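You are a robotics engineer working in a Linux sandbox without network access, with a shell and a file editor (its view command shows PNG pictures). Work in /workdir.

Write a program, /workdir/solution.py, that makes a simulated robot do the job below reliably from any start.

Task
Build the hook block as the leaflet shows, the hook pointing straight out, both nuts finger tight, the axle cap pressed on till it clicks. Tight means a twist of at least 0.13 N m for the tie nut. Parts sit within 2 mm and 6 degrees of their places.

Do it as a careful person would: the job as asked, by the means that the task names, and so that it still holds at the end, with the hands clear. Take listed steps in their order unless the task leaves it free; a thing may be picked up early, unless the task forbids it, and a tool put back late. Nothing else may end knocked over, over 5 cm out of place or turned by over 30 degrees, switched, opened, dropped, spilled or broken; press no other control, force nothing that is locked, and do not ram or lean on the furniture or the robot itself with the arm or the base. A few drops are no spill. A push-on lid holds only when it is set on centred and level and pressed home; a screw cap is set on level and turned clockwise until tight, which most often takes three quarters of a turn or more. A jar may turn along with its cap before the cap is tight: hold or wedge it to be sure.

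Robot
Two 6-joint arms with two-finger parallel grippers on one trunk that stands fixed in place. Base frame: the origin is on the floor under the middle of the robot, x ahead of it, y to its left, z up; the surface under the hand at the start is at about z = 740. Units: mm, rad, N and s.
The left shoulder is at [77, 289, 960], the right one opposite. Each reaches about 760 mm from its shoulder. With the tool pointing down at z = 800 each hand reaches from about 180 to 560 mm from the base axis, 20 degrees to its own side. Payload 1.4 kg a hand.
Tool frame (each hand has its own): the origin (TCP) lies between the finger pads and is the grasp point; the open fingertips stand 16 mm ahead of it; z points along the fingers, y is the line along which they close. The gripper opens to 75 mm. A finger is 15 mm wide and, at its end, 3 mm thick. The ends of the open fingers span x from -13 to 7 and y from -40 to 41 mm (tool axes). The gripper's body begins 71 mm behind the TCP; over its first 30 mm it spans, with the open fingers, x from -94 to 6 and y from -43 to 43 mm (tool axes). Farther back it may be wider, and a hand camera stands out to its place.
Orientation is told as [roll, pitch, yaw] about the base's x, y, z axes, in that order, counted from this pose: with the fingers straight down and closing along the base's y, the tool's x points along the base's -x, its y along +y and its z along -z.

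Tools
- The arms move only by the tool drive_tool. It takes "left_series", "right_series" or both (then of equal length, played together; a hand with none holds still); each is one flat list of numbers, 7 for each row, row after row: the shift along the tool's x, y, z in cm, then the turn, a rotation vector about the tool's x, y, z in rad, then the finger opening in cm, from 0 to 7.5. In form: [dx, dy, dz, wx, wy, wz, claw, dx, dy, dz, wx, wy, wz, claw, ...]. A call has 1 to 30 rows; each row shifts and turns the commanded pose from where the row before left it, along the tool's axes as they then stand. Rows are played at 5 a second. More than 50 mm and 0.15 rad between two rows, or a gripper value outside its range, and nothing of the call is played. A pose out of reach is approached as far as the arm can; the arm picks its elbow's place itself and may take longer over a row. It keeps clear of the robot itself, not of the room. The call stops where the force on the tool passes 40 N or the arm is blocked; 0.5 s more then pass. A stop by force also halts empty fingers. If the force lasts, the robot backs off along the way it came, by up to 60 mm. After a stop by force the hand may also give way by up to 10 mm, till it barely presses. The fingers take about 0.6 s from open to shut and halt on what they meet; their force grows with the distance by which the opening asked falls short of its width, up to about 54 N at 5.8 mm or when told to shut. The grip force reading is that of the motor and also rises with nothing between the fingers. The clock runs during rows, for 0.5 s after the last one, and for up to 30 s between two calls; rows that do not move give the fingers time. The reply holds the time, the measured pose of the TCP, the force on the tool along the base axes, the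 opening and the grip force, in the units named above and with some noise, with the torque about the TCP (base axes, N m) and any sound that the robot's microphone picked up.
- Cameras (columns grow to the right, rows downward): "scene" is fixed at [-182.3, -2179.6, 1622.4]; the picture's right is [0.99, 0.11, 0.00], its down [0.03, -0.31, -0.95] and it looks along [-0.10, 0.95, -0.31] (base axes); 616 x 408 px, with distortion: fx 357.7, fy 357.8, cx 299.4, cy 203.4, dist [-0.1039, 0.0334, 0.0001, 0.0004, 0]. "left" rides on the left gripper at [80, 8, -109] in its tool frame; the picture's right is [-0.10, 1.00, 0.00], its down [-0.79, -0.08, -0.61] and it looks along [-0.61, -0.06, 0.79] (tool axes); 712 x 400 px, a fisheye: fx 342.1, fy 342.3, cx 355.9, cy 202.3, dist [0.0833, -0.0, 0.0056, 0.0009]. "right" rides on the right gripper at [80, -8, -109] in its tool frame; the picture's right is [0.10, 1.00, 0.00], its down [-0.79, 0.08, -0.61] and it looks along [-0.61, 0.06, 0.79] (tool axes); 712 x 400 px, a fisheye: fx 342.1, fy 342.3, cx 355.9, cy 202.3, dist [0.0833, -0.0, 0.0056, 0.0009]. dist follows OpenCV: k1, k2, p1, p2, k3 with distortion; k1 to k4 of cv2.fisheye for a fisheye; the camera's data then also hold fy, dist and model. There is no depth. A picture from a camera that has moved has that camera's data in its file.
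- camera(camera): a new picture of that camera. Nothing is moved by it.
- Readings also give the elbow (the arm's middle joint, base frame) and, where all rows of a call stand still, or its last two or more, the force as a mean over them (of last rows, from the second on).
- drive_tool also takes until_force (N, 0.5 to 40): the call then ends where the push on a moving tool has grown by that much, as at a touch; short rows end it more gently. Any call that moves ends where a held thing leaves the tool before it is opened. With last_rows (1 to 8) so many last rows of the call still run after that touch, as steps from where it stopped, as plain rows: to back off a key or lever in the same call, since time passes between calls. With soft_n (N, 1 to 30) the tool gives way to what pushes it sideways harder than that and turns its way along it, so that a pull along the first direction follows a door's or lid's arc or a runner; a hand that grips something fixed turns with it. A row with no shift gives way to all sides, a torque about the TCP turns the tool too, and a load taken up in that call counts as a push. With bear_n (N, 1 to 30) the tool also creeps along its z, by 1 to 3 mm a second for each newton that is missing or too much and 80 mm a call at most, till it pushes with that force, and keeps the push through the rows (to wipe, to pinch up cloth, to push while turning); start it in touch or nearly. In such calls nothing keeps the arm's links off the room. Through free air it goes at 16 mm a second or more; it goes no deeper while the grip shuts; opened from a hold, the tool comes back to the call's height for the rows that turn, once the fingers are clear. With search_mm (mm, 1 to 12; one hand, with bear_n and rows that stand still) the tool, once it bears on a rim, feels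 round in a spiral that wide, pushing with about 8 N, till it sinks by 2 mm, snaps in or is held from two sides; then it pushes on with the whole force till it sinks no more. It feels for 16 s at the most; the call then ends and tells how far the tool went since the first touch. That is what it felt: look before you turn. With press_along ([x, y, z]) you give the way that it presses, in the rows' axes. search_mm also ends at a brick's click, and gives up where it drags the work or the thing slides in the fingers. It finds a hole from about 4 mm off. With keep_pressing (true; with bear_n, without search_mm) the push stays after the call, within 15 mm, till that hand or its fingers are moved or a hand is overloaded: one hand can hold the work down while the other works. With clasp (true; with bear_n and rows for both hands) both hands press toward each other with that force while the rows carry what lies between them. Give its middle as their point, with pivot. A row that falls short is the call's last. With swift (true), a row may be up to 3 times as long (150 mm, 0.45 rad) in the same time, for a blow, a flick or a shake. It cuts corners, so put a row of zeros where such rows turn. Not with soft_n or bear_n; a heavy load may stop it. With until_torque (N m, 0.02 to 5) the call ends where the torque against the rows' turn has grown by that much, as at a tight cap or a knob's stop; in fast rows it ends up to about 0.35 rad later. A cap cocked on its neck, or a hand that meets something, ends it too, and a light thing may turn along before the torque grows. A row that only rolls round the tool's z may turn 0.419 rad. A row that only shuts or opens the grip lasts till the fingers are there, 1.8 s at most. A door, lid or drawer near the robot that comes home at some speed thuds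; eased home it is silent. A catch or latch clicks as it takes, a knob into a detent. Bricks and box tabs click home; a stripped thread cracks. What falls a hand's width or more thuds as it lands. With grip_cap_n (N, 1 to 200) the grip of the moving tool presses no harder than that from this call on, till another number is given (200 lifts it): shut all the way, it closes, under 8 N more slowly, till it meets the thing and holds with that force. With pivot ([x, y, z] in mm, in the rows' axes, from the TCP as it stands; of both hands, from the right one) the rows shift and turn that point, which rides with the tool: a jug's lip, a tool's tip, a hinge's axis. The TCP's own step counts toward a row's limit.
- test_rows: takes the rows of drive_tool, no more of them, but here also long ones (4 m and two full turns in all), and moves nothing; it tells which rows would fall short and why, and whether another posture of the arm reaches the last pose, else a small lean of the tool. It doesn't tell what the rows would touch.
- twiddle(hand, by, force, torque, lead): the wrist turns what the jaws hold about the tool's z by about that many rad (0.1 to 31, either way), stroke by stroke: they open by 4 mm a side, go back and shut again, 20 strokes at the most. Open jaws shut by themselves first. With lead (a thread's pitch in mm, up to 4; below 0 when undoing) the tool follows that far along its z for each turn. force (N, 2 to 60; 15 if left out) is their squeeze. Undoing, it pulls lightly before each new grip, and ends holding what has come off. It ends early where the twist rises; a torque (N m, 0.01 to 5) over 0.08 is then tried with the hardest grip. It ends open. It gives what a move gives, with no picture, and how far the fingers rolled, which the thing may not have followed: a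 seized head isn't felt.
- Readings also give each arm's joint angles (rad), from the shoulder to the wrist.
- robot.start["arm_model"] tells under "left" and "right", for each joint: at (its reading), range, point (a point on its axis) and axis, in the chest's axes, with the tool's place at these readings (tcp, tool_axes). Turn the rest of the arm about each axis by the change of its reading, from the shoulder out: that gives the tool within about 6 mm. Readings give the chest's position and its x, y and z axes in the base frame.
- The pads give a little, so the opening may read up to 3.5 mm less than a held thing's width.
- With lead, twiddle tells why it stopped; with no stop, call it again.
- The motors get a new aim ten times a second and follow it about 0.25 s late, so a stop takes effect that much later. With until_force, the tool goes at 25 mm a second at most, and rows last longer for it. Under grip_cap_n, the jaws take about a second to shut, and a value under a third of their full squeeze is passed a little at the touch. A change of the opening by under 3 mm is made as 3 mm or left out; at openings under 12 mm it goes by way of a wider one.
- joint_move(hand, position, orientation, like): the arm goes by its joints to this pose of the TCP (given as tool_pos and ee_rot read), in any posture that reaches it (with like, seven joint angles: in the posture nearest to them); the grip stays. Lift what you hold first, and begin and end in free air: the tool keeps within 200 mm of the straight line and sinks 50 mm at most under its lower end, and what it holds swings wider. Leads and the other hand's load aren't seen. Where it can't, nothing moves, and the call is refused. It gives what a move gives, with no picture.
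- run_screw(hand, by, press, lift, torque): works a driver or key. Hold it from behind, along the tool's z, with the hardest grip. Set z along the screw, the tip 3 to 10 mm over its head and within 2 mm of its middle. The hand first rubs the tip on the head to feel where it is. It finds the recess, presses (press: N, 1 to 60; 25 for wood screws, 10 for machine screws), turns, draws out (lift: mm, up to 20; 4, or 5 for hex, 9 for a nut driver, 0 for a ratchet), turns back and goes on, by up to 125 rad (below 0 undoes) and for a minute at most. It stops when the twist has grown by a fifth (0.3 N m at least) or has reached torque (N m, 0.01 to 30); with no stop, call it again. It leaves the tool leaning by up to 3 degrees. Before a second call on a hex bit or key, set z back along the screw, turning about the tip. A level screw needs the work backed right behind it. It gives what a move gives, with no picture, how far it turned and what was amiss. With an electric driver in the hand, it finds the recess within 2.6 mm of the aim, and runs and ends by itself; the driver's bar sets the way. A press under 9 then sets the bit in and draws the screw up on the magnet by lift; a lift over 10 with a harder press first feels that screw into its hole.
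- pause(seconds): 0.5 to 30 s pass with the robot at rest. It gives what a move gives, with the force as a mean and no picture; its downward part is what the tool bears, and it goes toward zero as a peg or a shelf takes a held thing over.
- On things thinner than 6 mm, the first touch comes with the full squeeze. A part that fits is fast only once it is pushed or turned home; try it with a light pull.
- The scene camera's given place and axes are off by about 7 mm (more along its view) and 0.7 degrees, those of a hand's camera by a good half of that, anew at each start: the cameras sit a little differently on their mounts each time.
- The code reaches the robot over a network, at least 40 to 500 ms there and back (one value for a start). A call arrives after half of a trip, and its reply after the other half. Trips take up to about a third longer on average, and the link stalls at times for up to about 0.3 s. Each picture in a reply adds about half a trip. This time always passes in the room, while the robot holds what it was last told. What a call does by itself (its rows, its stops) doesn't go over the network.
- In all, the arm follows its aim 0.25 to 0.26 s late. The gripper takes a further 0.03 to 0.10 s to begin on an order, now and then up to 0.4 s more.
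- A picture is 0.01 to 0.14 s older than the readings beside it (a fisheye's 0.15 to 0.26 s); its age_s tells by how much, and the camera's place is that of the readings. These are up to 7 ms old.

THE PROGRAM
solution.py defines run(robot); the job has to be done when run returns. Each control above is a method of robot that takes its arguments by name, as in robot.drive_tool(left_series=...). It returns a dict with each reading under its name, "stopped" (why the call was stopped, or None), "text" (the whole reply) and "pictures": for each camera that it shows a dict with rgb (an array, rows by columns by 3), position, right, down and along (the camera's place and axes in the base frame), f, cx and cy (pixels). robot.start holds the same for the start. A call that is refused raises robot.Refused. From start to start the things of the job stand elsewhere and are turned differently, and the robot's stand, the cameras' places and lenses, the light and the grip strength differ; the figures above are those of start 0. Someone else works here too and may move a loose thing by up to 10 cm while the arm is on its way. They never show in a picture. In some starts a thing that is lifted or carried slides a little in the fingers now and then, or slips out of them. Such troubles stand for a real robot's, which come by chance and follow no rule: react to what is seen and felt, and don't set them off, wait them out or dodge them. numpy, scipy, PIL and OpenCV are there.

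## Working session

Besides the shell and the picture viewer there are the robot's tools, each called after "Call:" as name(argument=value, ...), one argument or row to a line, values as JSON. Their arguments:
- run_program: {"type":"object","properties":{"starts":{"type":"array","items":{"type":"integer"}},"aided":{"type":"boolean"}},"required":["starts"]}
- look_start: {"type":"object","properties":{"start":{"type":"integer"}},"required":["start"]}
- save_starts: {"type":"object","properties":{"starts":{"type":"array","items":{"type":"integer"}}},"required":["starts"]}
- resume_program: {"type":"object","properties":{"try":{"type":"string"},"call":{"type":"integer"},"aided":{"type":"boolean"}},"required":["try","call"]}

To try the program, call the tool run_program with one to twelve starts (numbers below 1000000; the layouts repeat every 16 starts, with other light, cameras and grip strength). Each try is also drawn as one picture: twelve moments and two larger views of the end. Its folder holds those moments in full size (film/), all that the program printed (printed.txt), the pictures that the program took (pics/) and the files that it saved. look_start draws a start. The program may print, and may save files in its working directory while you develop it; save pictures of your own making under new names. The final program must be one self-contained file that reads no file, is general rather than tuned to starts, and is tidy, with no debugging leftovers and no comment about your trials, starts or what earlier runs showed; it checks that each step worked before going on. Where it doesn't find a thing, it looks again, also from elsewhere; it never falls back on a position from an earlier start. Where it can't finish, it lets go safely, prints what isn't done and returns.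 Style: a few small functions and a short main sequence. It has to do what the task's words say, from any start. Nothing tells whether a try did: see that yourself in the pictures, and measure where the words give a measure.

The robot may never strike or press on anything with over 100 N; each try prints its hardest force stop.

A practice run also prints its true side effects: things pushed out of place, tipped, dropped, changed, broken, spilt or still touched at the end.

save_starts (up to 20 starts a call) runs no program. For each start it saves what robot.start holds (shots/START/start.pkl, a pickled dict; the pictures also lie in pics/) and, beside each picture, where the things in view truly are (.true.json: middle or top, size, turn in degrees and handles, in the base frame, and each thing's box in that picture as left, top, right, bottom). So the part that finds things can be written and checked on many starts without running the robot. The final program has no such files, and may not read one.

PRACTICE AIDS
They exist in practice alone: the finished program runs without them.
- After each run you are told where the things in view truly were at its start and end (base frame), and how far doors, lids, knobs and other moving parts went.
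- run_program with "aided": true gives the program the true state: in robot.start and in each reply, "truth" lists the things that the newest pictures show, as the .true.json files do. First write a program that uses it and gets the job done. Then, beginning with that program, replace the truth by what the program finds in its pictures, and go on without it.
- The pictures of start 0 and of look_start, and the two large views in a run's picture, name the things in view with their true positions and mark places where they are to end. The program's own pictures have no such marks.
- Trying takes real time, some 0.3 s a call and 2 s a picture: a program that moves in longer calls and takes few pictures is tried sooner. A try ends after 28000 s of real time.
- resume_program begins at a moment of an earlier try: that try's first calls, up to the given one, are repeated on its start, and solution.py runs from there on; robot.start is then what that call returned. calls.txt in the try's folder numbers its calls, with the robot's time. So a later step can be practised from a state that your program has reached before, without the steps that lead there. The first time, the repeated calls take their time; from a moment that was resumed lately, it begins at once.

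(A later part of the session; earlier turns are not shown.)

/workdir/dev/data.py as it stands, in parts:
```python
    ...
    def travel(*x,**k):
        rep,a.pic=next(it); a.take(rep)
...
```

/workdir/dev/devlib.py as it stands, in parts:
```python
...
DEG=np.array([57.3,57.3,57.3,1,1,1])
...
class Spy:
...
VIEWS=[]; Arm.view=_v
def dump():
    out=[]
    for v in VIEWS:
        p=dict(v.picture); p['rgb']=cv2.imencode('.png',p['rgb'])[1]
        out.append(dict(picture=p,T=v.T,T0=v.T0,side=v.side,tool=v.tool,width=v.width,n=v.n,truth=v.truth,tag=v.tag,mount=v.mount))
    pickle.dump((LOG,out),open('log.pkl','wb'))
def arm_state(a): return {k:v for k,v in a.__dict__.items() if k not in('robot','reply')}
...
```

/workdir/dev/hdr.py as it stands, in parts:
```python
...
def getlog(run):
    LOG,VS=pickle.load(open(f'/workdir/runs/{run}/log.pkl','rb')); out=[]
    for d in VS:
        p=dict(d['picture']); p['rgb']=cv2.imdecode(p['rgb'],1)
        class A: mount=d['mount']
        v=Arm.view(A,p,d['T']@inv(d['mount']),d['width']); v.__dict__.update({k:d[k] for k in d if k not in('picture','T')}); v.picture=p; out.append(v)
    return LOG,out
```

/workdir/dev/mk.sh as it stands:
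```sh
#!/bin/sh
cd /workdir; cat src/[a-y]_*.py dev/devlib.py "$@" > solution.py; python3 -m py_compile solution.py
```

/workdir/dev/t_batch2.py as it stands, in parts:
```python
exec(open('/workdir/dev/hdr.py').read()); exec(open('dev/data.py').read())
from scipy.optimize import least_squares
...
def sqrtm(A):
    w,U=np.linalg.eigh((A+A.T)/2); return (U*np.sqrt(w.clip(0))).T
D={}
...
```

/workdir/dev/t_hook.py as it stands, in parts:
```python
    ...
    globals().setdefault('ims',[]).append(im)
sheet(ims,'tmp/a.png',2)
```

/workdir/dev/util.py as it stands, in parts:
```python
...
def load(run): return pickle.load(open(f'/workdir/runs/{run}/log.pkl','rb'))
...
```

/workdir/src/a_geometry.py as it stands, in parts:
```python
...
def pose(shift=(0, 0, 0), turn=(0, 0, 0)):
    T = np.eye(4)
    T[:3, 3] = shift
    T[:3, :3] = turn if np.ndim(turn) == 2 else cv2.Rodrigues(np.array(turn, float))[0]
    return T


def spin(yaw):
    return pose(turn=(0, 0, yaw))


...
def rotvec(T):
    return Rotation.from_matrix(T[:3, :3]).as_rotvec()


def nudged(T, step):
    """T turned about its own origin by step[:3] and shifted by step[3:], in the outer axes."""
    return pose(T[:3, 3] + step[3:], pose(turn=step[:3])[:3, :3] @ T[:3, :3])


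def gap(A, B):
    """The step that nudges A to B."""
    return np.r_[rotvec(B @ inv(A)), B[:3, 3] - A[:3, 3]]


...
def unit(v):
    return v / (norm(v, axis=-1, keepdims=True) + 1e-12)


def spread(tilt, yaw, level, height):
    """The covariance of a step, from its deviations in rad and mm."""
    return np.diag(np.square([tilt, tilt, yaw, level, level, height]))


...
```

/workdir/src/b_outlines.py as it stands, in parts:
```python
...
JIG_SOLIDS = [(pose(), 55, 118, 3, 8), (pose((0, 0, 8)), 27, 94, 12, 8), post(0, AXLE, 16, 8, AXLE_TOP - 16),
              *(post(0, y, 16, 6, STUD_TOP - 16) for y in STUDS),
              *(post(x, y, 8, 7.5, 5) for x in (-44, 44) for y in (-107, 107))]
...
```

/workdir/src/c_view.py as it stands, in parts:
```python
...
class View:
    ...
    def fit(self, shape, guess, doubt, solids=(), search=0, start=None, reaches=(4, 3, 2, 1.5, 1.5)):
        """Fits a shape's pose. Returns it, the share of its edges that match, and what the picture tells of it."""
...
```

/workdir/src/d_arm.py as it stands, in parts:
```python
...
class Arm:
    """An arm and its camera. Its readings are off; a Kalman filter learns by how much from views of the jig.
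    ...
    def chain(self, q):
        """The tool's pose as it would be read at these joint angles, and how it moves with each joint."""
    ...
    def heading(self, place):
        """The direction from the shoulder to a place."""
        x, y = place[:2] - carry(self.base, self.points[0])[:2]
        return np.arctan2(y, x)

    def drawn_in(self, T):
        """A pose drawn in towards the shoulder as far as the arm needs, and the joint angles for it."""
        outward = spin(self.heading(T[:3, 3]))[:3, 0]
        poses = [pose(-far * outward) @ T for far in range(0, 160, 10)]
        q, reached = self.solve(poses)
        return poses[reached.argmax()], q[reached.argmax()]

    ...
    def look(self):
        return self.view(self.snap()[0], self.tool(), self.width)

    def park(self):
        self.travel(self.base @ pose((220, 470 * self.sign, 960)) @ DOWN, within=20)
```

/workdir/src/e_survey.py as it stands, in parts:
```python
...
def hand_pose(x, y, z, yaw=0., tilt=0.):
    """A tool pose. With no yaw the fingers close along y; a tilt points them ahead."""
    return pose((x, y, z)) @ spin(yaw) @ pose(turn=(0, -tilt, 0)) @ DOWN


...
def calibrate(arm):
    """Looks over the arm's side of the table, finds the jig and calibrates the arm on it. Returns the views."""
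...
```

```bash
cd /workdir && cat > dev/t_batch3.py <<'E'
src=open('/workdir/dev/t_batch2.py').read().split("def solve")[0]; exec(src)
def solve(key,sig,show=False):
    d,M=D[key]; a=Arm.__new__(Arm); a.__dict__.update(d); Q=np.array([m[0] for m in M]); C,motion=a.chain(Q)
    weight=C[:,None,:3,:3]@(-40,0,-110); lever=(motion[...,3:]+np.cross(motion[...,:3],weight))[...,2]/400
    corr=inv(C)@np.array([m[1] for m in M]); ax0,pt0=a.axes.copy(),a.points.copy()
    if show: print(np.array([gap(np.eye(4),c)*DEG for c in corr]))
    g=lambda n,dflt:np.broadcast_to(sig.get(n,dflt),np.shape(dflt))
    S=np.r_[g('base',[.008,.008,.2,60,60,5]),g('flange',[.006]*3+[1]*3),[.02,.02,.02,.06,.06,.06],[.02]*6,g('axes',[1e-5]*18),g('points',[1e-3]*18),g('per',[1e-6]*54)]
    act=np.flatnonzero(S>2e-3)
    def res(p,split=False):
        s=np.zeros(len(S)); s[act]=p*S[act]; a.axes=unit(ax0+s[24:42].reshape(6,3)); a.points=pt0+s[42:60].reshape(6,3)
        tr=nudged(a.base,s[:6])@a.chain(Q+s[12:18]+s[18:24]*lever+s[60:].reshape(9,6))[0]@pose(s[9:12],s[6:9])@corr@a.mount; r=[p]
        for Tc,m in zip(tr,M):
            r.append(np.concatenate([W[id(I)]@gap(G,Tc@Z) for G,Z,I in m[2]]+[[0]]))
        return ([int((x**2).sum()) for x in r],s) if split else np.concatenate(r)
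    W={id(I):sqrtm(I@inv(np.eye(6)+spread(.0015,.0015,.4,.4)@I)) for m in M for _,_,I in m[2]}
    r=least_squares(res,(np.r_[d['state'][:24],np.zeros(len(S)-24)]/S)[act],loss='soft_l1',f_scale=3,max_nfev=8)
    return 2*r.cost,*res(r.x,True)
for key in [(12,'left'),(13,'right')]:
    print(key); print(np.array([m[0] for m in D[key][1]]))
    for name,sig in (('plain',{}),('base',dict(base=[.1,.1,.2,60,60,40])),('flange',dict(flange=[.1]*3+[20]*3)),('axes',dict(axes=.05)),('points',dict(points=10)),('per',dict(per=.02))):
        c,sp,x=solve(key,sig,name=='plain'); print('   %6s %5.0f'%(name,c),sp,x[:12]*np.tile(DEG,2),x[12:18]*57.3)
        if name=='axes': print(x[24:42].reshape(6,3)*57.3)
        if name=='per': print(x[60:].reshape(9,6)*57.3)
E
time python3 dev/t_batch3.py
```

```text
(12, 'left')
[[-0.53 -0.13  2.05  1.21  1.57 -0.53]
 [ 0.73  0.06  1.89  1.19  1.56  0.72]
 [ 0.76  0.76  0.88  1.46  1.58  0.76]
 [ 0.51  0.98  0.49  1.44  1.7   0.5 ]
 [-0.16  0.66  1.03  1.26  1.58 -0.17]
 [-0.28  0.33  1.54  1.26  1.57 -0.28]
 [ 0.89  0.98  0.63  1.43  1.62 -1.32]
 [ 0.82  0.6   1.38  0.76  1.57  0.01]
 [ 0.8   0.96  0.66  1.43  1.59  1.39]]
[[ 0.01  0.    0.   -0.07  0.07 -0.13]
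 [-0.04  0.02  0.   -0.06  0.21  0.07]
 [-0.01  0.06 -0.07  0.24  0.02  0.27]
 [ 0.07 -0.02  0.11  0.34 -0.44  0.12]
 [ 0.06 -0.13 -0.06 -0.02 -0.21 -0.06]
 [-0.01 -0.05  0.    0.01 -0.05  0.19]
 [-0.08  0.07 -0.03 -0.36 -0.16  0.02]
 [-0.07  0.03 -0.04  0.12 -0.15 -0.21]
 [-0.02  0.04 -0.11 -0.61  0.1   0.6 ]]
    plain   814 [56, 9, 17, 649, 702, 83, 11, 30, 248, 24] [ -0.75  -0.68   6.89  30.17 -79.14 -18.3    0.13  -0.91  -0.03   0.19   1.06  -2.57] [-0.11 -0.12 -2.36  7.44 -1.74 -7.44]
     base   798 [46, 9, 16, 663, 645, 95, 12, 29, 243, 22] [ -0.79  -0.73   6.83  30.89 -79.74 -20.98   0.13  -0.89  -0.03   0.16   1.09  -3.75] [-0.15 -0.12 -2.53  7.71 -1.73 -7.43]
   flange   778 [53, 9, 13, 615, 532, 115, 12, 35, 262, 24] [ -0.81  -0.71   4.72  19.47 -77.98 -27.03   0.12  -0.87   2.4    0.01   2.92 -12.43] [-2.27 -0.28 -1.7   7.24 -1.73 -4.99]
     axes   489 [60, 11, 13, 626, 218, 41, 18, 11, 8, 17] [ -0.56  -0.76   4.75  22.16 -74.68 -12.78   0.23  -0.79   0.32  -0.29   0.09  -0.06] [-2.96 -1.5  -0.67  6.63 -2.29 -7.69]
[[-0.12 -0.2  -0.  ]
 [ 1.45 -1.47 -0.72]
 [ 0.71 -0.71 -0.62]
 [-0.22  0.28 -0.07]
 [ 8.06  9.63 -2.62]
 [-0.1   0.35 -0.  ]]
   points   560 [74, 11, 11, 584, 220, 68, 14, 27, 72, 35] [ -0.17  -0.52   4.88  14.39 -69.15  -7.81   0.18  -0.69   0.25  -0.32   0.38  -0.34] [-2.58  0.08 -0.08  5.27 -2.09 -7.6 ]
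      per    57 [32, 0, 2, 1, 18, 1, 0, 1, 1, 2] [ -0.12  -0.73   3.67  10.64 -64.04  -7.93   0.15  -0.62   0.37  -0.45   0.58   0.63] [-3.69 -0.35 -0.16  4.93 -2.06 -7.35]
[[-0.02 -0.   -0.03  0.04 -0.26  0.19]
 [-0.16  0.22 -0.21 -0.45  0.16 -0.02]
 [-0.4   0.09 -0.33 -0.49  0.31 -0.03]
 [ 0.83 -0.09  0.44  0.71 -0.28  0.16]
 [-0.22 -0.   -0.    0.08  0.    0.12]
 [-0.01 -0.04 -0.03 -0.02 -0.19  0.13]
 [ 0.12 -0.02  0.05  0.02 -0.08 -0.29]
 [-0.35  0.09 -0.16  0.01  0.34 -0.34]
 [ 0.2  -0.11  0.11  0.16  0.01  0.05]]
(13, 'right')
[[-0.53 -0.13  2.07  1.2   1.58 -0.52]
 [ 0.73  0.05  1.89  1.2   1.56  0.72]
 [ 0.76  0.76  0.89  1.49  1.58  0.77]
 [ 0.51  1.04  0.35  1.53  1.69  0.5 ]
 [-0.16  0.67  1.05  1.18  1.54 -0.15]
 [-0.29  0.33  1.55  1.25  1.57 -0.29]
 [ 0.53  0.81  0.98  1.48  1.56  1.37]
 [ 0.57  0.58  1.43  0.91  1.58  0.03]
 [ 0.62  0.84  0.92  1.5   1.57 -1.32]]
[[-0.07  0.01  0.05  0.19  0.14 -0.08]
 [ 0.09 -0.08  0.11 -0.06 -0.08  0.13]
 [ 0.05 -0.05 -0.06 -0.23 -0.01  0.47]
 [ 0.04 -0.01  0.03  0.04 -0.15  0.58]
 [-0.06 -0.07 -0.09 -0.27  0.79 -0.02]
 [ 0.12 -0.05  0.05 -0.08  0.11 -0.  ]
 [ 0.05  0.02 -0.13  0.57 -0.18  0.42]
 [ 0.02 -0.01  0.01 -0.04  0.16  0.16]
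 [ 0.09  0.04 -0.02 -0.29  0.15 -0.1 ]]
    plain   325 [34, 17, 33, 43, 11, 7, 78, 58, 99, 48] [ -0.64  -0.6    1.83 -27.41 -56.31   8.11   0.01  -0.18  -0.01   1.95   0.3   -0.8 ] [  0.07  -0.92   3.63 -10.51  -0.61   1.47]
     base   318 [28, 18, 31, 47, 9, 6, 77, 60, 95, 48] [ -0.66  -0.61   1.81 -27.3  -56.55   9.57   0.01  -0.15  -0.01   1.88   0.27  -0.55] [  0.09  -0.86   3.82 -10.76  -0.61   1.47]
   flange   315 [30, 19, 34, 45, 20, 8, 84, 50, 84, 40] [ -0.7   -0.53   1.82 -28.21 -57.2    2.43   0.03  -0.22   1.06   2.15   1.24  -6.98] [  0.09  -0.61   4.01 -10.51  -0.63   0.41]
     axes   277 [29, 8, 21, 26, 16, 23, 84, 47, 69, 37] [ -0.5   -0.38   1.54 -30.69 -55.13   7.14  -0.12  -0.16   0.04   2.38   0.43  -1.07] [ 0.82 -0.39  2.72 -9.97 -0.11  1.66]
[[-0.47 -0.19  0.  ]
 [ 0.56  0.17 -0.96]
 [ 0.14  0.04 -0.58]
 [-0.43 -0.13  0.1 ]
 [ 1.01 -2.99  0.93]
 [-0.11  0.18 -0.  ]]
   points   212 [26, 12, 14, 44, 4, 5, 27, 34, 49, 31] [ -0.14  -0.88   1.49 -31.   -47.5   -2.09  -0.1   -0.35   0.01   0.02  -0.02   0.02] [ 0.1  -1.17  0.09 -7.68 -0.44  1.11]
      per    43 [24, 0, 2, 0, 0, 1, 1, 2, 2, 11] [ -0.3   -0.51   0.83 -25.39 -49.49   2.56  -0.14  -0.24   0.03   2.54   0.69  -1.08] [ 0.99 -0.61  1.13 -8.14 -0.27  1.43]
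[[-0.08  0.07  0.09 -0.01  0.18 -0.05]
 [ 0.11 -0.23  0.25  0.41 -0.12  0.06]
 [-0.01  0.15  0.11  0.04  0.12 -0.04]
 [ 0.19 -0.29 -0.34 -0.36 -0.06 -0.06]
 [-0.1   0.01 -0.13 -0.16  0.05  0.13]
 [ 0.   -0.11  0.08  0.16 -0.19 -0.1 ]
 [-0.16  0.38 -0.02 -0.18  0.25 -0.23]
 [ 0.19 -0.48  0.2   0.48 -0.03  0.22]
 [-0.14  0.44 -0.15 -0.42 -0.2   0.08]]
real	0m5.109s
user	0m7.866s
sys	0m0.059s
```

```bash
cd /workdir && cat > dev/x6.py <<'E'
def run(robot):
    robot=Spy(robot)
    try:
        arms=[Arm(robot,s) for s in('right','left')]; rng=np.random.default_rng(0)
        arms[1].park(); keep=[]
        for a in arms:
            calibrate(a)
            for k in range(26):
                yaw=rng.uniform(-1.5,1.5); tilt=rng.uniform(-.25,.6)
                stand=hand_pose(0,0,rng.uniform(130,190),a.heading(np.zeros(2))+yaw,tilt)@pose((25+100*tilt,rng.uniform(-90,90),0))
                stand[2,3]=max(stand[2,3],140)
                a.travel(a.drawn_in(stand)[0],within=20); v=a.look(); v.q=a.q; keep.append(v); v.picture=dict(v.picture,q=a.q,reading=a.reading)
            a.park()
        VIEWS[:]=keep
        pickle.dump([arm_state(a) for a in arms],open('arms.pkl','wb'))
    except Exception: traceback.print_exc()
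    dump()
E
dev/mk.sh dev/x6.py
```

```text
(no output)
```

Call:
run_program(
  starts=[12,13],
  aided=true,
)

```text
start 12: the program ran to its end; ended at 314 s after 153 calls; force stops 0; side effects: none; picture: runs/014_start12/film.png
truly, at the start (base frame, mm): sheave washer middle [557.0, 95.0, 741.0], turned 170.0 degrees; sheave bush middle [289.0, -121.0, 748.0], turned -60.0 degrees; rope sheave middle [334.0, 153.0, 748.0], turned -140.0 degrees; sheave washer middle [485.0, -47.0, 746.0], turned -134.0 degrees; sheave bush middle [238.0, 293.0, 748.0], turned 102.0 degrees; rope sheave middle [342.0, 306.0, 748.0], turned -71.0 degrees; sheave washer middle [348.0, 55.0, 741.0], turned 166.0 degrees; spacer tube middle [262.0, -334.0, 761.0], turned -162.0 degrees; spacer tube middle [510.0, -104.0, 761.0], turned -149.0 degrees; crosshead with hook middle [402.0, -380.0, 764.0], turned -7.0 degrees; drilled cheek middle [559.0, -399.0, 760.0], turned -101.0 degrees; tie nut middle [263.0, -466.0, 746.0], turned -9.0 degrees; tie nut middle [279.0, -208.0, 746.0], turned 30.0 degrees; axle cap middle [616.0, -248.0, 746.0], turned -73.0 degrees; hook rest middle [400.0, -340.0, 748.0], turned -90.0 degrees; studded cheek middle [415.0, -79.0, 786.0], turned -90.0 degrees
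truly, at the end (base frame, mm): sheave washer middle [557.0, 95.0, 741.0], turned 170.0 degrees; sheave bush middle [289.0, -121.0, 748.0], turned -60.0 degrees; rope sheave middle [334.0, 153.0, 748.0], turned -140.0 degrees; sheave washer middle [485.0, -47.0, 746.0], turned -134.0 degrees; rope sheave middle [342.0, 306.0, 748.0], turned -71.0 degrees; sheave washer middle [348.0, 55.0, 741.0], turned 166.0 degrees; spacer tube middle [262.0, -334.0, 761.0], turned -162.0 degrees; spacer tube middle [510.0, -104.0, 761.0], turned -149.0 degrees; crosshead with hook middle [402.0, -380.0, 764.0], turned -7.0 degrees; drilled cheek middle [559.0, -399.0, 760.0], turned -101.0 degrees; tie nut middle [263.0, -466.0, 746.0], turned -9.0 degrees; tie nut middle [279.0, -208.0, 746.0], turned 30.0 degrees; axle cap middle [616.0, -248.0, 746.0], turned -73.0 degrees; hook rest middle [400.0, -340.0, 748.0], turned -90.0 degrees; long washer rest middle [500.0, 190.0, 748.0], turned -90.0 degrees; cheek rest middle [559.0, -399.0, 748.0], turned -101.0 degrees

start 13: the program ran to its end; ended at 340 s after 146 calls; force stops 0; side effects: none; picture: runs/014_start13/film.png
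truly, at the start (base frame, mm): sheave washer middle [553.0, 406.0, 741.0], turned 179.0 degrees; sheave bush middle [498.0, 373.0, 748.0], turned -154.0 degrees; rope sheave middle [393.0, 155.0, 748.0], turned -91.0 degrees; sheave washer middle [368.0, 158.0, 757.0], turned -130.0 degrees; sheave bush middle [419.0, 390.0, 748.0], turned 128.0 degrees; rope sheave middle [322.0, 333.0, 748.0], turned 57.0 degrees; sheave washer middle [584.0, -154.0, 741.0], turned 121.0 degrees; spacer tube middle [565.0, 53.0, 761.0], turned 105.0 degrees; spacer tube middle [358.0, 14.0, 761.0], turned 157.0 degrees; crosshead with hook middle [412.0, -426.0, 759.0], turned 98.0 degrees; drilled cheek middle [590.0, -336.0, 760.0], turned -74.0 degrees; tie nut middle [335.0, -465.0, 746.0], turned -70.0 degrees; tie nut middle [294.0, -47.0, 746.0], turned -77.0 degrees; axle cap middle [310.0, -152.0, 746.0], turned 104.0 degrees; hook rest middle [450.0, -290.0, 748.0], turned -90.0 degrees; studded cheek middle [465.0, -29.0, 786.0], turned -90.0 degrees
truly, at the end (base frame, mm): sheave washer middle [553.0, 406.0, 741.0], turned 179.0 degrees; sheave bush middle [498.0, 373.0, 748.0], turned -154.0 degrees; rope sheave middle [393.0, 155.0, 748.0], turned -91.0 degrees; sheave washer middle [368.0, 158.0, 757.0], turned -130.0 degrees; sheave bush middle [419.0, 390.0, 748.0], turned 128.0 degrees; rope sheave middle [322.0, 333.0, 748.0], turned 57.0 degrees; sheave washer middle [584.0, -154.0, 741.0], turned 121.0 degrees; spacer tube middle [565.0, 53.0, 761.0], turned 105.0 degrees; spacer tube middle [358.0, 14.0, 761.0], turned 157.0 degrees; crosshead with hook middle [412.0, -426.0, 759.0], turned 98.0 degrees; drilled cheek middle [590.0, -336.0, 760.0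], turned -74.0 degrees; tie nut middle [335.0, -465.0, 746.0], turned -70.0 degrees; tie nut middle [294.0, -47.0, 746.0], turned -77.0 degrees; axle cap middle [310.0, -152.0, 746.0], turned 104.0 degrees; hook rest middle [450.0, -290.0, 748.0], turned -90.0 degrees; cheek rest middle [590.0, -336.0, 748.0], turned -74.0 degrees
```

```bash
cd /workdir && cat > dev/t_batch4.py <<'E'
exec(open('/workdir/dev/hdr.py').read()); exec(open('dev/data.py').read())
from scipy.optimize import least_squares
def sqrtm(A):
    w,U=np.linalg.eigh((A+A.T)/2); return (U*np.sqrt(w.clip(0))).T
D={}
for s in (12,13):
    LOG,V=getlog(f'014_start{s}')
    for st in pickle.load(open(f'runs/014_start{s}/arms.pkl','rb')):
        M=[]
        for v in V:
            if v.side!=st['side']: continue
            F,m,told=v.fit(jig_outline,np.eye(4),spread(.04,.04,10,10),JIG_SOLIDS,40,reaches=(10,8,6,4,3,2,1.5,1.5))
            if m>.65: M.append((v.picture['q'],v.picture['reading'],inv(v.T)@F,sqrtm(told@inv(np.eye(6)+spread(.001,.001,.3,.3)@told))))
        D[s,st['side']]=st,M
pickle.dump(D,open('tmp/meas4.pkl','wb'))
def solve(key,feat,sig):
    d,M=D[key]; a=Arm.__new__(Arm); a.__dict__.update(d); Q=np.array([m[0] for m in M]); C,motion=a.chain(Q)
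    weight=C[:,None,:3,:3]@(-40,0,-110); lever=(motion[...,3:]+np.cross(motion[...,:3],weight))[...,2]/400
    F=np.array([np.ones_like(Q),lever]+feat(Q,lever)); corr=inv(C)@np.array([m[1] for m in M])
    S=np.r_[[.008,.008,.2,60,60,5],[.006]*3+[1]*3,[.02,.02,.02,.06,.06,.06],[.02]*6,np.repeat(sig,6)]
    def res(p,raw=False):
        s=p*S; tr=nudged(a.base,s[:6])@a.chain(Q+(s[12:].reshape(-1,1,6)*F).sum(0))[0]@pose(s[9:12],s[6:9])@corr@a.mount
        G=[gap(np.eye(4),Tc@m[2]) for Tc,m in zip(tr,M)]
        return np.array(G) if raw else np.concatenate([p]+[m[3]@g for g,m in zip(G,M)])
    r=least_squares(res,np.r_[d['state'][:24]/S[:24],np.zeros(len(S)-24)],loss='soft_l1',f_scale=3,max_nfev=10)
    return 2*r.cost,r.x*S,res(r.x,True)
mid=np.array([0,.6,1.5,1,1.57,0])
for key in D:
    print(key,len(D[key][1]))
    V=[('plain',lambda Q,l:[],[]),('gain',lambda Q,l:[Q-mid],[.05]),('sign',lambda Q,l:[np.tanh(l/.02)],[.02]),('dir',lambda Q,l:[np.sign(np.diff(Q,axis=0,prepend=Q[:1]))],[.01])]
    V+=[('sin%d'%k,lambda Q,l,k=k:[np.sin(k*Q),np.cos(k*Q)],[.03,.03]) for k in (1,2,3,4,6)]
    for name,feat,sig in V:
        c,x,G=solve(key,feat,sig); print('   %6s %5.0f'%(name,c),G.std(0)*DEG,(x[12:].reshape(-1,6)[[0,2] if len(sig) else [0,1]].ravel()*57.3).round(1) if name in('plain','gain','dir') else np.hypot(*x[24:].reshape(2,6))*57.3 if len(sig)==2 else '')
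E
python3 dev/t_batch4.py
```

```text
(12, 'right') 26
    plain   172 [0.1  0.13 0.11 0.46 0.67 0.25] [ 0.  -0.8  1.3  1.1  0.9  6.3 -0.  -0.9 -0.  -1.4 -1.7 -0. ]
     gain   143 [0.06 0.1  0.1  0.47 0.64 0.24] [ 0.1 -0.4  1.4  0.6  1.   6.4 -0.4 -0.6 -0.5 -0.5 -0.4 -0.1]
     sign   133 [0.08 0.09 0.11 0.4  0.55 0.22] 
      dir   102 [0.07 0.09 0.06 0.39 0.5  0.23] [ 0.1 -0.2  0.8  1.3  1.   6.3 -0.1 -0.  -0.  -0.1 -0.1 -0. ]
     sin1   127 [0.06 0.09 0.09 0.44 0.59 0.19] [0.86 0.48 0.22 0.81 0.58 0.1 ]
     sin2   124 [0.06 0.09 0.09 0.41 0.59 0.2 ] [0.34 0.15 0.09 0.31 0.27 0.09]
     sin3   124 [0.06 0.08 0.1  0.39 0.57 0.2 ] [0.18 0.08 0.04 0.21 0.22 0.04]
     sin4   123 [0.06 0.08 0.1  0.39 0.55 0.21] [0.14 0.07 0.04 0.14 0.17 0.03]
     sin6   129 [0.06 0.09 0.1  0.39 0.56 0.23] [0.09 0.06 0.01 0.07 0.09 0.01]
(12, 'left') 26
    plain  2703 [0.2  0.39 0.35 5.29 2.69 1.02] [-0.1  0.5 -1.8  6.4 -1.  -7.4 -0.  -1.9 -0.7 -4.8  1.1 -0.1]
     gain  2600 [0.15 0.38 0.36 5.19 2.6  1.01] [-0.1  0.9 -3.   5.6 -1.2 -7.4 -2.1 -0.7  0.4  0.2  0.1 -0. ]
     sign  2639 [0.24 0.37 0.35 5.14 2.86 1.03] 
      dir  2197 [0.15 0.31 0.36 4.51 2.95 0.95] [-1.9  1.6 -2.6  5.9 -1.2 -7.5 -0.4 -0.1 -0.2 -0.  -0.1 -0.2]
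     sin1  2496 [0.17 0.3  0.38 4.54 3.13 0.78] [2.59 2.38 4.31 4.95 1.22 0.23]
     sin2  2434 [0.19 0.29 0.39 4.21 3.4  0.99] [1.34 2.73 2.37 1.97 0.85 0.1 ]
     sin3  2464 [0.18 0.27 0.37 4.43 3.18 1.07] [0.91 1.21 1.16 0.86 0.49 0.06]
     sin4  2519 [0.2  0.27 0.35 4.89 2.84 1.04] [0.61 0.55 0.66 0.49 0.3  0.17]
     sin6  2452 [0.19 0.3  0.34 4.62 2.92 1.06] [0.45 0.14 0.3  0.56 0.26 0.17]
(13, 'right') 25
    plain  1624 [0.15 0.26 0.15 3.04 2.04 1.97] [  0.1  -4.9   8.5 -13.2  -0.9   1.6   0.   -3.4   1.2  -0.3  -0.9   0.1]
     gain  1563 [0.19 0.27 0.17 3.08 1.93 1.57] [  0.1  -3.6   6.4 -10.7  -1.    1.6   0.4   3.3   0.8  -0.1  -0.5   0. ]
     sign  1586 [0.17 0.25 0.17 3.03 1.87 1.96] 
      dir  1613 [0.16 0.25 0.15 3.08 1.94 1.98] [  0.1  -5.1   8.3 -13.2  -1.    1.7  -0.   -0.    0.    0.    0.1  -0. ]
     sin1  1444 [0.16 0.32 0.19 2.44 2.12 1.69] [1.47 6.28 3.87 0.57 0.56 0.38]
     sin2  1444 [0.16 0.3  0.19 2.52 2.07 1.7 ] [0.87 3.1  1.41 0.47 0.44 0.15]
     sin3  1442 [0.17 0.26 0.21 2.67 1.98 1.67] [0.37 1.95 0.73 0.37 0.46 0.16]
     sin4  1441 [0.2  0.25 0.2  2.81 1.88 1.64] [0.18 1.43 0.52 0.27 0.61 0.11]
     sin6  1492 [0.22 0.24 0.15 3.08 1.8  1.85] [0.04 0.84 0.42 0.21 0.35 0.08]
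(13, 'left') 26
    plain   410 [0.13 0.17 0.13 1.08 1.19 0.91] [-0.   0.5 -0.8  2.8  2.6 -0.8 -0.  -0.9  0.7 -4.8 -0.5 -0. ]
     gain   399 [0.11 0.17 0.14 1.05 1.19 0.87] [-0.   1.1 -1.4  3.   2.5 -0.8 -0.3  0.6  0.5  0.4 -0.4 -0. ]
     sign   356 [0.14 0.14 0.13 1.   1.2  0.9 ] 
      dir   370 [0.13 0.17 0.13 1.   1.14 0.89] [-0.   1.1 -1.2  2.7  2.6 -0.9 -0.1 -0.   0.  -0.  -0.1 -0.1]
     sin1   316 [0.12 0.15 0.14 0.9  1.24 0.8 ] [2.04 2.29 2.63 3.01 0.23 0.01]
     sin2   303 [0.13 0.14 0.14 0.88 1.21 0.84] [0.99 0.93 0.92 0.81 0.08 0.02]
     sin3   301 [0.13 0.13 0.14 0.86 1.16 0.84] [0.54 0.21 0.42 0.41 0.06 0.06]
     sin4   301 [0.14 0.12 0.14 0.85 1.11 0.81] [0.35 0.14 0.24 0.38 0.05 0.09]
     sin6   306 [0.13 0.13 0.14 0.84 1.1  0.79] [0.17 0.09 0.16 0.2  0.02 0.06]
```

```bash
cd /workdir && python3 - <<'E'
s=open('dev/t_batch4.py').read(); a,b=s.split("D={}\n"); b=b[b.index("def solve"):b.index("for key in D")]
exec(a); D=pickle.load(open('tmp/meas4.pkl','rb')); exec(b)
for key in [(12,'left'),(13,'right')]:
    c,x,G=solve(key,lambda Q,l:[],[]); Q=np.array([m[0] for m in D[key][1]]); o=np.argsort(Q[:,5]); print(x[:12]*np.tile(DEG,2))
    print(np.c_[Q,G*DEG][o].round(1))
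    print(gap(Arm(type('R',(),dict(start=pickle.load(open('shots/0/start.pkl','rb'))))(),key[1]).mount,D[key][0]['mount'])*DEG)
E
```

```text
[  -2.94   -2.02    6.78   55.21 -113.51   -3.6     0.14   -0.58   -0.04   -0.79    1.13    3.38]
[[ 0.7  1.   0.7  1.4  1.2 -1.6 -0.1  0.6  0.3  2.5  0.6  0.5]
 [ 0.7  0.6  1.4  1.1  1.2 -1.5 -0.4  0.1 -0.2 -4.4 -6.  -0.2]
 [ 0.7  1.1  0.5  1.4  1.3 -1.3 -0.2 -0.1  0.4 10.5 -0.9  0.8]
 [ 0.9  1.   0.6  1.4  1.6 -1.1  0.4 -0.4  0.2  4.6  2.9  0.3]
 [ 0.7  1.   0.6  1.3  1.4 -0.8 -0.2 -0.3  0.6 11.2 -0.4  0.1]
 [ 0.9  0.9  0.7  1.4  1.6 -0.6  0.3 -0.3 -0.5 -4.3 -0.1  0.9]
 [ 0.8  0.9  0.8  1.4  1.7 -0.5  0.1 -0.3 -0.4 -2.6 -1.3 -0.4]
 [ 0.7  1.1  0.5  1.4  1.5 -0.5 -0.2 -0.3  0.6 12.4  2.2  0.1]
 [ 0.8  1.   0.6  1.4  1.5 -0.4  0.1 -0.1  0.2  5.5  2.7  0.2]
 [ 0.6  0.6  1.5  0.6  1.3 -0.4 -0.6  0.9 -0.1 -6.5 -9.  -3.5]
 [ 1.   0.9  0.8  1.5  1.6 -0.4  0.2 -0.4 -0.6 -3.2  0.1  1.5]
 [ 0.8  0.5  1.6  0.5  1.4 -0.2 -0.   0.6  0.1 -3.3 -2.6 -1.7]
 [ 0.8  0.7  1.   1.5  1.6  0.1 -0.  -0.3 -0.5 -0.5 -0.6 -0.1]
 [ 0.8  0.7  1.2  0.9  1.6  0.2 -0.1  0.1  0.  -1.4 -1.3 -1.1]
 [ 1.   0.8  1.   1.   1.7  0.3 -0.  -0.4 -0.2 -2.1 -0.7  0.5]
 [ 1.   0.8  0.9  1.1  1.7  0.4  0.1 -0.5 -0.  -1.3  1.1  1.1]
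 [ 0.7  1.   0.7  1.4  1.6  0.5 -0.1  0.1 -0.   4.8  1.  -0.3]
 [ 0.9  0.3  1.8  0.4  1.8  0.5 -0.1  0.   0.1 -0.3 -2.1 -1.1]
 [ 0.7  0.8  0.9  1.4  1.5  0.5 -0.1  0.2 -0.6 -5.1 -1.4 -0.7]
 [ 0.7  0.9  0.9  1.3  1.6  0.7 -0.2 -0.1 -0.2  0.3 -1.4 -0.6]
 [ 0.8  1.1  0.5  1.4  1.6  1.   0.  -0.3  0.3 11.2  2.8  0.8]
 [ 0.9  0.9  0.8  1.2  1.8  1.   0.1 -0.6  0.1  0.1  1.2  0.2]
 [ 1.   1.   0.6  1.3  1.8  1.1  0.1 -0.8  0.2  4.4  3.   1.3]
 [ 0.8  0.6  1.4  1.   1.7  1.1 -0.3 -0.5 -0.3 -0.2 -2.1  0. ]
 [ 0.7  0.9  0.8  1.4  1.4  1.2  0.   0.4 -0.2 -2.8  0.9 -0.6]
 [ 0.7  0.9  0.7  1.4  1.5  1.3  0.1  0.2 -0.   1.   2.6 -0.2]]
[-0.18 -0.15  0.1  -2.89  1.32 -3.  ]
[ -0.95  -0.41   1.81 -25.04 -58.18  16.46   0.01  -0.33   0.06  -0.13  -0.5   -1.09]
[[ 0.5  1.   0.7  1.5  1.4 -1.1 -0.1 -0.5 -0.  -4.8  2.9  3.1]
 [ 0.4  0.5  1.6  0.9  1.1 -1.   0.2 -0.1  0.   1.6 -0.7 -0.4]
 [ 0.7  0.9  1.   1.5  1.7 -1.   0.2 -0.2 -0.1 -0.8 -2.  -0.7]
 [ 0.6  1.2  0.4  1.3  1.8 -1.  -0.3 -0.6  0.2 -6.4  3.   3.1]
 [ 0.6  0.7  1.2  1.2  1.5 -0.7 -0.1  0.1  0.   2.4  1.1 -1.6]
 [ 0.5  0.8  1.1  1.2  1.4 -0.6 -0.1  0.   0.  -0.3  1.1 -0.3]
 [ 0.5  0.9  0.9  1.5  1.6 -0.5  0.1  0.  -0.1 -3.   0.6  2.2]
 [ 0.5  0.4  1.8  0.5  1.3 -0.4  0.2 -0.2  0.3 -0.6 -0.7  0.7]
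 [ 0.3  0.5  1.7  0.6  1.4 -0.3  0.1 -0.3  0.2  0.4 -1.  -0.5]
 [ 0.5  0.9  0.9  1.5  1.6 -0.2  0.  -0.2 -0.  -1.6  1.7  1.6]
 [ 0.7  0.8  0.9  1.5  1.6 -0.2  0.1  0.1  0.1  1.7  3.7 -0.9]
 [ 0.4  0.5  1.6  0.7  1.6  0.   0.1 -0.2  0.1  1.3 -1.3 -0.6]
 [ 0.5  0.4  1.7  0.6  1.6  0.   0.1 -0.1  0.1  1.8 -2.5 -0.8]
 [ 0.6  0.4  1.8  0.5  1.7  0.2  0.2 -0.3  0.4  0.5 -3.7  0.4]
 [ 0.7  0.7  1.1  1.5  1.6  0.2  0.2  0.2 -0.1  3.4 -0.2 -1.7]
 [ 0.6  0.9  1.   1.5  1.5  0.3 -0.   0.2 -0.2 -2.8 -0.7  1. ]
 [ 0.7  0.5  1.6  0.7  1.8  0.4  0.1 -0.1  0.   3.3 -4.3 -2.2]
 [ 0.8  0.7  1.2  1.   1.7  0.4 -0.   0.5  0.1  6.1 -0.5 -5.2]
 [ 0.8  1.   0.6  1.4  1.8  0.8 -0.2 -0.1  0.2 -3.   2.7  1.1]
 [ 0.7  0.7  1.3  1.2  1.9  1.2  0.1  0.3 -0.   4.  -1.3 -3.1]
 [ 0.8  1.1  0.6  1.4  2.1  1.3 -0.2 -0.   0.2 -3.4  2.7  0.5]
 [ 0.4  0.8  1.   1.5  1.4  1.3  0.3 -0.1 -0.2 -2.5  0.7  2.1]
 [ 0.8  0.9  0.8  1.5  1.9  1.3 -0.1 -0.   0.   0.   1.4  0.1]
 [ 0.8  0.7  1.3  1.3  2.   1.4  0.1  0.3  0.1  4.  -0.9 -2.9]
 [ 0.8  0.8  1.1  1.5  2.   1.7 -0.1  0.4 -0.1  3.7 -0.3 -2.4]]
[ 0.14 -0.02 -0.07 -3.9  -2.27 -1.25]
```

```bash
cd /workdir && cat > dev/t_batch5.py <<'E'
s=open('/workdir/dev/t_batch4.py').read(); exec(s.split("D={}\n")[0]); D=pickle.load(open('tmp/meas4.pkl','rb'))
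def solve(key,mode):
    d,M=D[key]; a=Arm.__new__(Arm); a.__dict__.update(d); Q=np.array([m[0] for m in M]); C,motion=a.chain(Q)
    weight=C[:,None,:3,:3]@(-40,0,-110); lever=(motion[...,3:]+np.cross(motion[...,:3],weight))[...,2]/400
    corr=inv(C)@np.array([m[1] for m in M])
    S=np.r_[[.008,.008,.2,100,100,20],[.006]*3+[1]*3,[.02,.02,.02,.08,.08,.08],[.02]*6,[.08]*6]
    def res(p,raw=False):
        s=p*S; dq=s[12:18]+s[18:24]*lever
        if mode=='split':
            T=a.chain(Q+dq)[0]; T[:,:3,3]=a.chain(Q+s[24:]+s[18:24]*lever)[0][:,:3,3]
        if mode=='lin':
            T=a.chain(Q+dq)[0]; T[:,:3,3]=C[:,:3,3]+((s[24:]+s[18:24]*lever)[...,None]*motion[...,3:]).sum(1)
        tr=nudged(a.base,s[:6])@T@pose(s[9:12],s[6:9])@corr@a.mount
        G=[gap(np.eye(4),Tc@m[2]) for Tc,m in zip(tr,M)]
        return np.array(G) if raw else np.concatenate([p]+[m[3]@g for g,m in zip(G,M)])
    r=least_squares(res,np.r_[d['state'][:24]/S[:24],np.zeros(len(S)-24)],loss='soft_l1',f_scale=3,max_nfev=20)
    return 2*r.cost,r.x*S,res(r.x,True),inv(nudged(a.base,(r.x*S)[:6]))
for key in D:
    for mode in ('split','lin'):
        c,x,G,B=solve(key,mode); print(key,mode,'%5.0f'%c,G.std(0)*DEG,'\n    rot',x[12:18]*57.3,'sag',x[18:24]*57.3,'pos',x[24:]*57.3,'\n    base',B[:3,3],rotvec(B)*57.3,'flange',x[6:12]*DEG)
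E
python3 dev/t_batch5.py
```

```text
(12, 'right') split   170 [0.09 0.13 0.11 0.47 0.67 0.25] 
    rot [0.05 0.09 0.09 1.45 0.95 6.32] sag [-0.   -0.95  0.26 -1.67 -1.61 -0.01] pos [ 0.11 -0.96  1.49  1.17  0.86  5.99] 
    base [403.14 -78.23 736.77] [-0.01  0.61 -0.28] flange [ 0.   -0.08  0.03  0.3   0.34 -0.08]
(12, 'right') lin   168 [0.09 0.13 0.11 0.46 0.67 0.26] 
    rot [0.11 0.09 0.09 1.47 0.89 6.34] sag [ 0.   -0.95  0.36 -1.79 -1.55 -0.02] pos [ 0.15 -0.95  1.53  1.23  0.9   6.08] 
    base [402.93 -78.   736.62] [ 0.04  0.61 -0.24] flange [ 0.01 -0.08  0.03  0.07  0.27 -0.13]
(12, 'left') split  2425 [0.25 0.36 0.34 4.88 2.76 1.88] 
    rot [-0.3   0.45  0.45  8.46 -1.28 -8.83] sag [-0.    0.32  4.07 -4.44  0.64 -0.04] pos [ 2.85  4.95  0.77  8.45  0.44 -8.76] 
    base [372.31 -76.09 720.  ] [ 1.59  1.36 -0.71] flange [ 0.21 -0.43  0.04 -1.46 -0.55  0.87]
(12, 'left') lin  2482 [0.23 0.32 0.34 4.83 2.81 2.13] 
    rot [-1.39  0.42  0.42  7.75 -1.13 -8.98] sag [-0.   -0.15  4.24 -5.79  1.08 -0.04] pos [1.97 3.49 0.91 8.9  1.09 1.79] 
    base [379.46 -70.96 723.86] [1.44 1.07 0.25] flange [ 0.27 -0.45  0.03 -1.41  7.35 -0.05]
(13, 'right') split  1350 [0.29 0.23 0.12 2.55 1.46 2.57] 
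    rot [  0.22  -0.56  -0.56 -11.44  -0.65   2.82] sag [-0.   -5.55  0.87 -0.34 -0.05  0.01] pos [ -2.51 -10.67   9.14 -13.14  -4.41   0.46] 
    base [486.13 -35.17 740.58] [ 1.14  0.05 -0.77] flange [ 0.17 -0.34  0.02  0.18 -0.78  0.06]
(13, 'right') lin  1164 [0.33 0.23 0.13 1.94 1.3  2.38] 
    rot [ 14.59  -0.55  -0.42 -11.7   -0.72   2.4 ] sag [ 0.   -7.45  3.38 -3.41 -1.03  0.02] pos [ 13.19 -13.2   11.12 -11.39  -3.99  -6.14] 
    base [407.78  68.68 741.77] [ 0.87  0.45 14.01] flange [ 0.06 -0.36  0.01 -1.63  3.59 -1.82]
(13, 'left') split   381 [0.13 0.18 0.13 0.98 1.24 0.9 ] 
    rot [-0.01  0.23  0.23  3.79  2.52 -0.69] sag [-0.   -0.17  2.52 -5.83 -0.14 -0.  ] pos [-0.13  2.19  0.09  3.39  2.3  -1.05] 
    base [457.88 -21.29 734.12] [-0.09  0.89  0.64] flange [ 0.13 -0.21  0.   -0.11  0.13 -1.26]
(13, 'left') lin   385 [0.13 0.18 0.13 1.   1.24 0.9 ] 
    rot [ 0.46  0.23  0.23  3.78  2.55 -0.68] sag [ 0.   -0.23  2.61 -6.1  -0.09 -0.  ] pos [ 0.31  2.04  0.18  3.36  2.37 -1.21] 
    base [455.69 -24.27 733.95] [-0.06  0.89  0.19] flange [ 0.13 -0.21  0.   -0.18  0.08 -1.48]
```

```bash
cd /workdir && python3 - <<'E'
s=open('/workdir/dev/t_batch4.py').read(); exec(s.split("D={}\n")[0]); D=pickle.load(open('tmp/meas4.pkl','rb'))
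np.set_printoptions(precision=1)
for key,J in [((12,'left'),(415,-79,740)),((13,'right'),(465,-29,740))]:
    d,M=D[key]; a=Arm.__new__(Arm); a.__dict__.update(d); rows=[]
    for q,rd,Z,W in M:
        tool=pose(J)@inv(Z)@inv(a.mount); C,mo=a.chain(q); g=gap(rd,tool); h=a.axes[0]; R=spin(np.arctan2(*(rd[:2,3]-a.points[0][:2])[::-1]))[:3,:3]
        qt=q.copy()
        for _ in range(30):
            C,mo=a.chain(qt); qt=qt+np.linalg.lstsq(mo.T,gap(C@inv(a.chain(q)[0])@rd,tool),rcond=None)[0]*.5
        rows.append(np.r_[q[2],q[3],q[4],q[5],R.T@g[:3]*57.3,R.T@g[3:],(qt-q)*57.3])
    rows=np.array(rows); print(rows[np.argsort(rows[:,0])][::2])
E
```

```text
[[  0.5   1.4   1.3  -1.3  -1.6   2.9  -8.2  -9.1  -2.   -9.9  -0.4   6.2 -10.1   9.3  -2.2  -8.8]
 [  0.5   1.4   1.5  -0.5  -1.5   4.2  -8.5  -9.7   2.   -7.4  -0.3   3.6  -5.2   6.1  -2.3  -8.7]
 [  0.6   1.3   1.4  -0.8  -1.    3.9  -8.6  -9.2   1.7  -9.9  -0.5   4.4  -6.5   7.3  -2.4  -8.9]
 [  0.6   1.3   1.8   1.1   0.4   6.5  -8.  -16.9  11.7 -11.2  -1.4   3.3  -4.3   5.2  -1.5  -9.5]
 [  0.7   1.4   1.5   1.3  -1.    2.9  -7.8 -14.5   5.   -6.3  -0.9   3.6  -5.2   5.6  -1.1  -8.7]
 [  0.7   1.4   1.6  -0.6  -1.2   4.2  -7.4  -2.   19.1  -6.1  -2.3   4.4  -6.4   5.9  -1.7  -9.6]
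 [  0.8   1.5   1.6  -0.4  -1.4   4.1  -7.2  -3.4  19.9  -5.   -2.3   3.8  -5.4   5.3  -1.4  -9.5]
 [  0.8   1.4   1.7  -0.5  -1.7   4.7  -7.4  -1.1  16.7  -4.6  -2.1   4.3  -6.5   6.   -2.   -9.6]
 [  0.9   1.1   1.7   0.4   1.1   5.2  -7.8 -12.2  19.5 -10.6  -2.    2.9  -3.2   4.6  -1.6  -9.8]
 [  1.    1.    1.7   0.3   1.1   5.   -7.6 -11.4  20.1  -9.8  -2.1   2.8  -3.1   4.6  -1.5  -9.7]
 [  1.2   0.9   1.6   0.2   0.9   4.4  -7.9  -8.6  16.7  -8.4  -1.8   3.   -3.6   4.7  -1.8  -9.6]
 [  1.4   1.    1.7   1.1  -0.2   5.6  -7.6 -12.7  13.4  -6.7  -1.9   2.9  -3.3   4.4  -1.3  -9.5]
 [  1.6   0.5   1.4  -0.2   2.2   3.   -7.6  -4.9  16.7 -11.4  -2.1   2.7  -2.5   4.2  -2.3  -9.8]]
[[  0.4   1.3   1.8  -1.    2.   -5.8  -1.6  19.5   6.2  -7.5   0.1  -3.6   9.6 -11.6  -0.7   2. ]
 [  0.6   1.4   1.8   0.8   0.2  -6.6  -1.8  17.4   8.9  -7.4   0.9  -4.8  10.9 -12.1   0.3   2.8]
 [  0.8   1.5   1.9   1.3   0.1  -6.9  -1.7  14.7  12.8  -6.    1.5  -4.7   9.7 -10.7   0.3   3.4]
 [  0.9   1.5   1.6  -0.1  -0.1  -6.7  -1.9  11.5  13.2  -8.    1.5  -5.5  10.3 -11.5   0.3   3.4]
 [  1.    1.5   1.5   0.3  -0.8  -7.   -1.7  10.7   9.7 -12.1   1.2  -5.5  10.4 -12.    0.2   3. ]
 [  1.    1.5   1.7  -1.    0.9  -6.7  -1.8   6.5  14.8  -8.9   1.6  -4.2   7.7  -9.7  -0.4   3.4]
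 [  1.1   1.5   2.    1.7  -0.1  -7.6  -1.6   6.1  17.6  -4.5   2.5  -5.4   9.5  -9.6   0.3   4.7]
 [  1.2   1.2   1.5  -0.7   0.4  -6.8  -1.7   4.5  12.4  -2.8   1.5  -6.2  10.4 -11.4   0.1   3.2]
 [  1.3   1.3   2.    1.4   0.   -7.6  -1.7   4.4  18.   -1.    2.6  -5.2   8.5  -8.7   0.7   4.9]
 [  1.6   0.9   1.1  -1.   -0.3  -6.4  -1.4  -0.7  10.2   5.5   1.4  -6.5   9.4 -10.6   0.5   3.1]
 [  1.6   0.7   1.6   0.    0.4  -7.2  -1.5  -0.9  11.2   7.4   1.6  -6.5   9.1  -9.7   0.8   3. ]
 [  1.7   0.6   1.6   0.    0.5  -7.3  -1.3  -0.4  14.4   9.    2.1  -6.2   8.4  -9.4   1.2   3.2]
 [  1.8   0.5   1.7   0.2   0.7  -7.2  -1.5   0.   15.6  10.3   2.4  -5.6   7.5  -8.6   1.5   3.6]]
```

```bash
cd /workdir && python3 - <<'E'
s=open('/workdir/dev/t_batch4.py').read(); exec(s.split("D={}\n")[0]); D=pickle.load(open('tmp/meas4.pkl','rb'))
import matplotlib; matplotlib.use('Agg'); import matplotlib.pyplot as plt
fig,ax=plt.subplots(4,6,figsize=(18,10))
for r,(key,J) in enumerate([((12,'left'),(415,-79,740)),((13,'right'),(465,-29,740)),((13,'left'),(465,-29,740)),((12,'right'),(415,-79,740))]):
    d,M=D[key]; a=Arm.__new__(Arm); a.__dict__.update(d); rows=[]
    for q,rd,Z,W in M:
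        tool=pose(J)@inv(Z)@inv(a.mount); g=gap(rd,tool); R=spin(np.arctan2(*(rd[:2,3]-a.points[0][:2])[::-1]))[:3,:3]
        qt=q.copy()
        for _ in range(30):
            C,mo=a.chain(qt); qt=qt+np.linalg.lstsq(mo.T,gap(C@inv(a.chain(q)[0])@rd,tool),rcond=None)[0]*.5
        rows.append(np.r_[q,(qt-q)*57.3])
    rows=np.array(rows)
    for j in range(6): ax[r,j].scatter(rows[:,j],rows[:,6+j],c=rows[:,2]); ax[r,j].set_title(f'{key} j{j+1}',fontsize=9)
plt.tight_layout(); plt.savefig('tmp/a.png',dpi=80)
E
```

```text
Traceback (most recent call last):
  File "<stdin>", line 2, in <module>
ModuleNotFoundError: No module named 'matplotlib'
```

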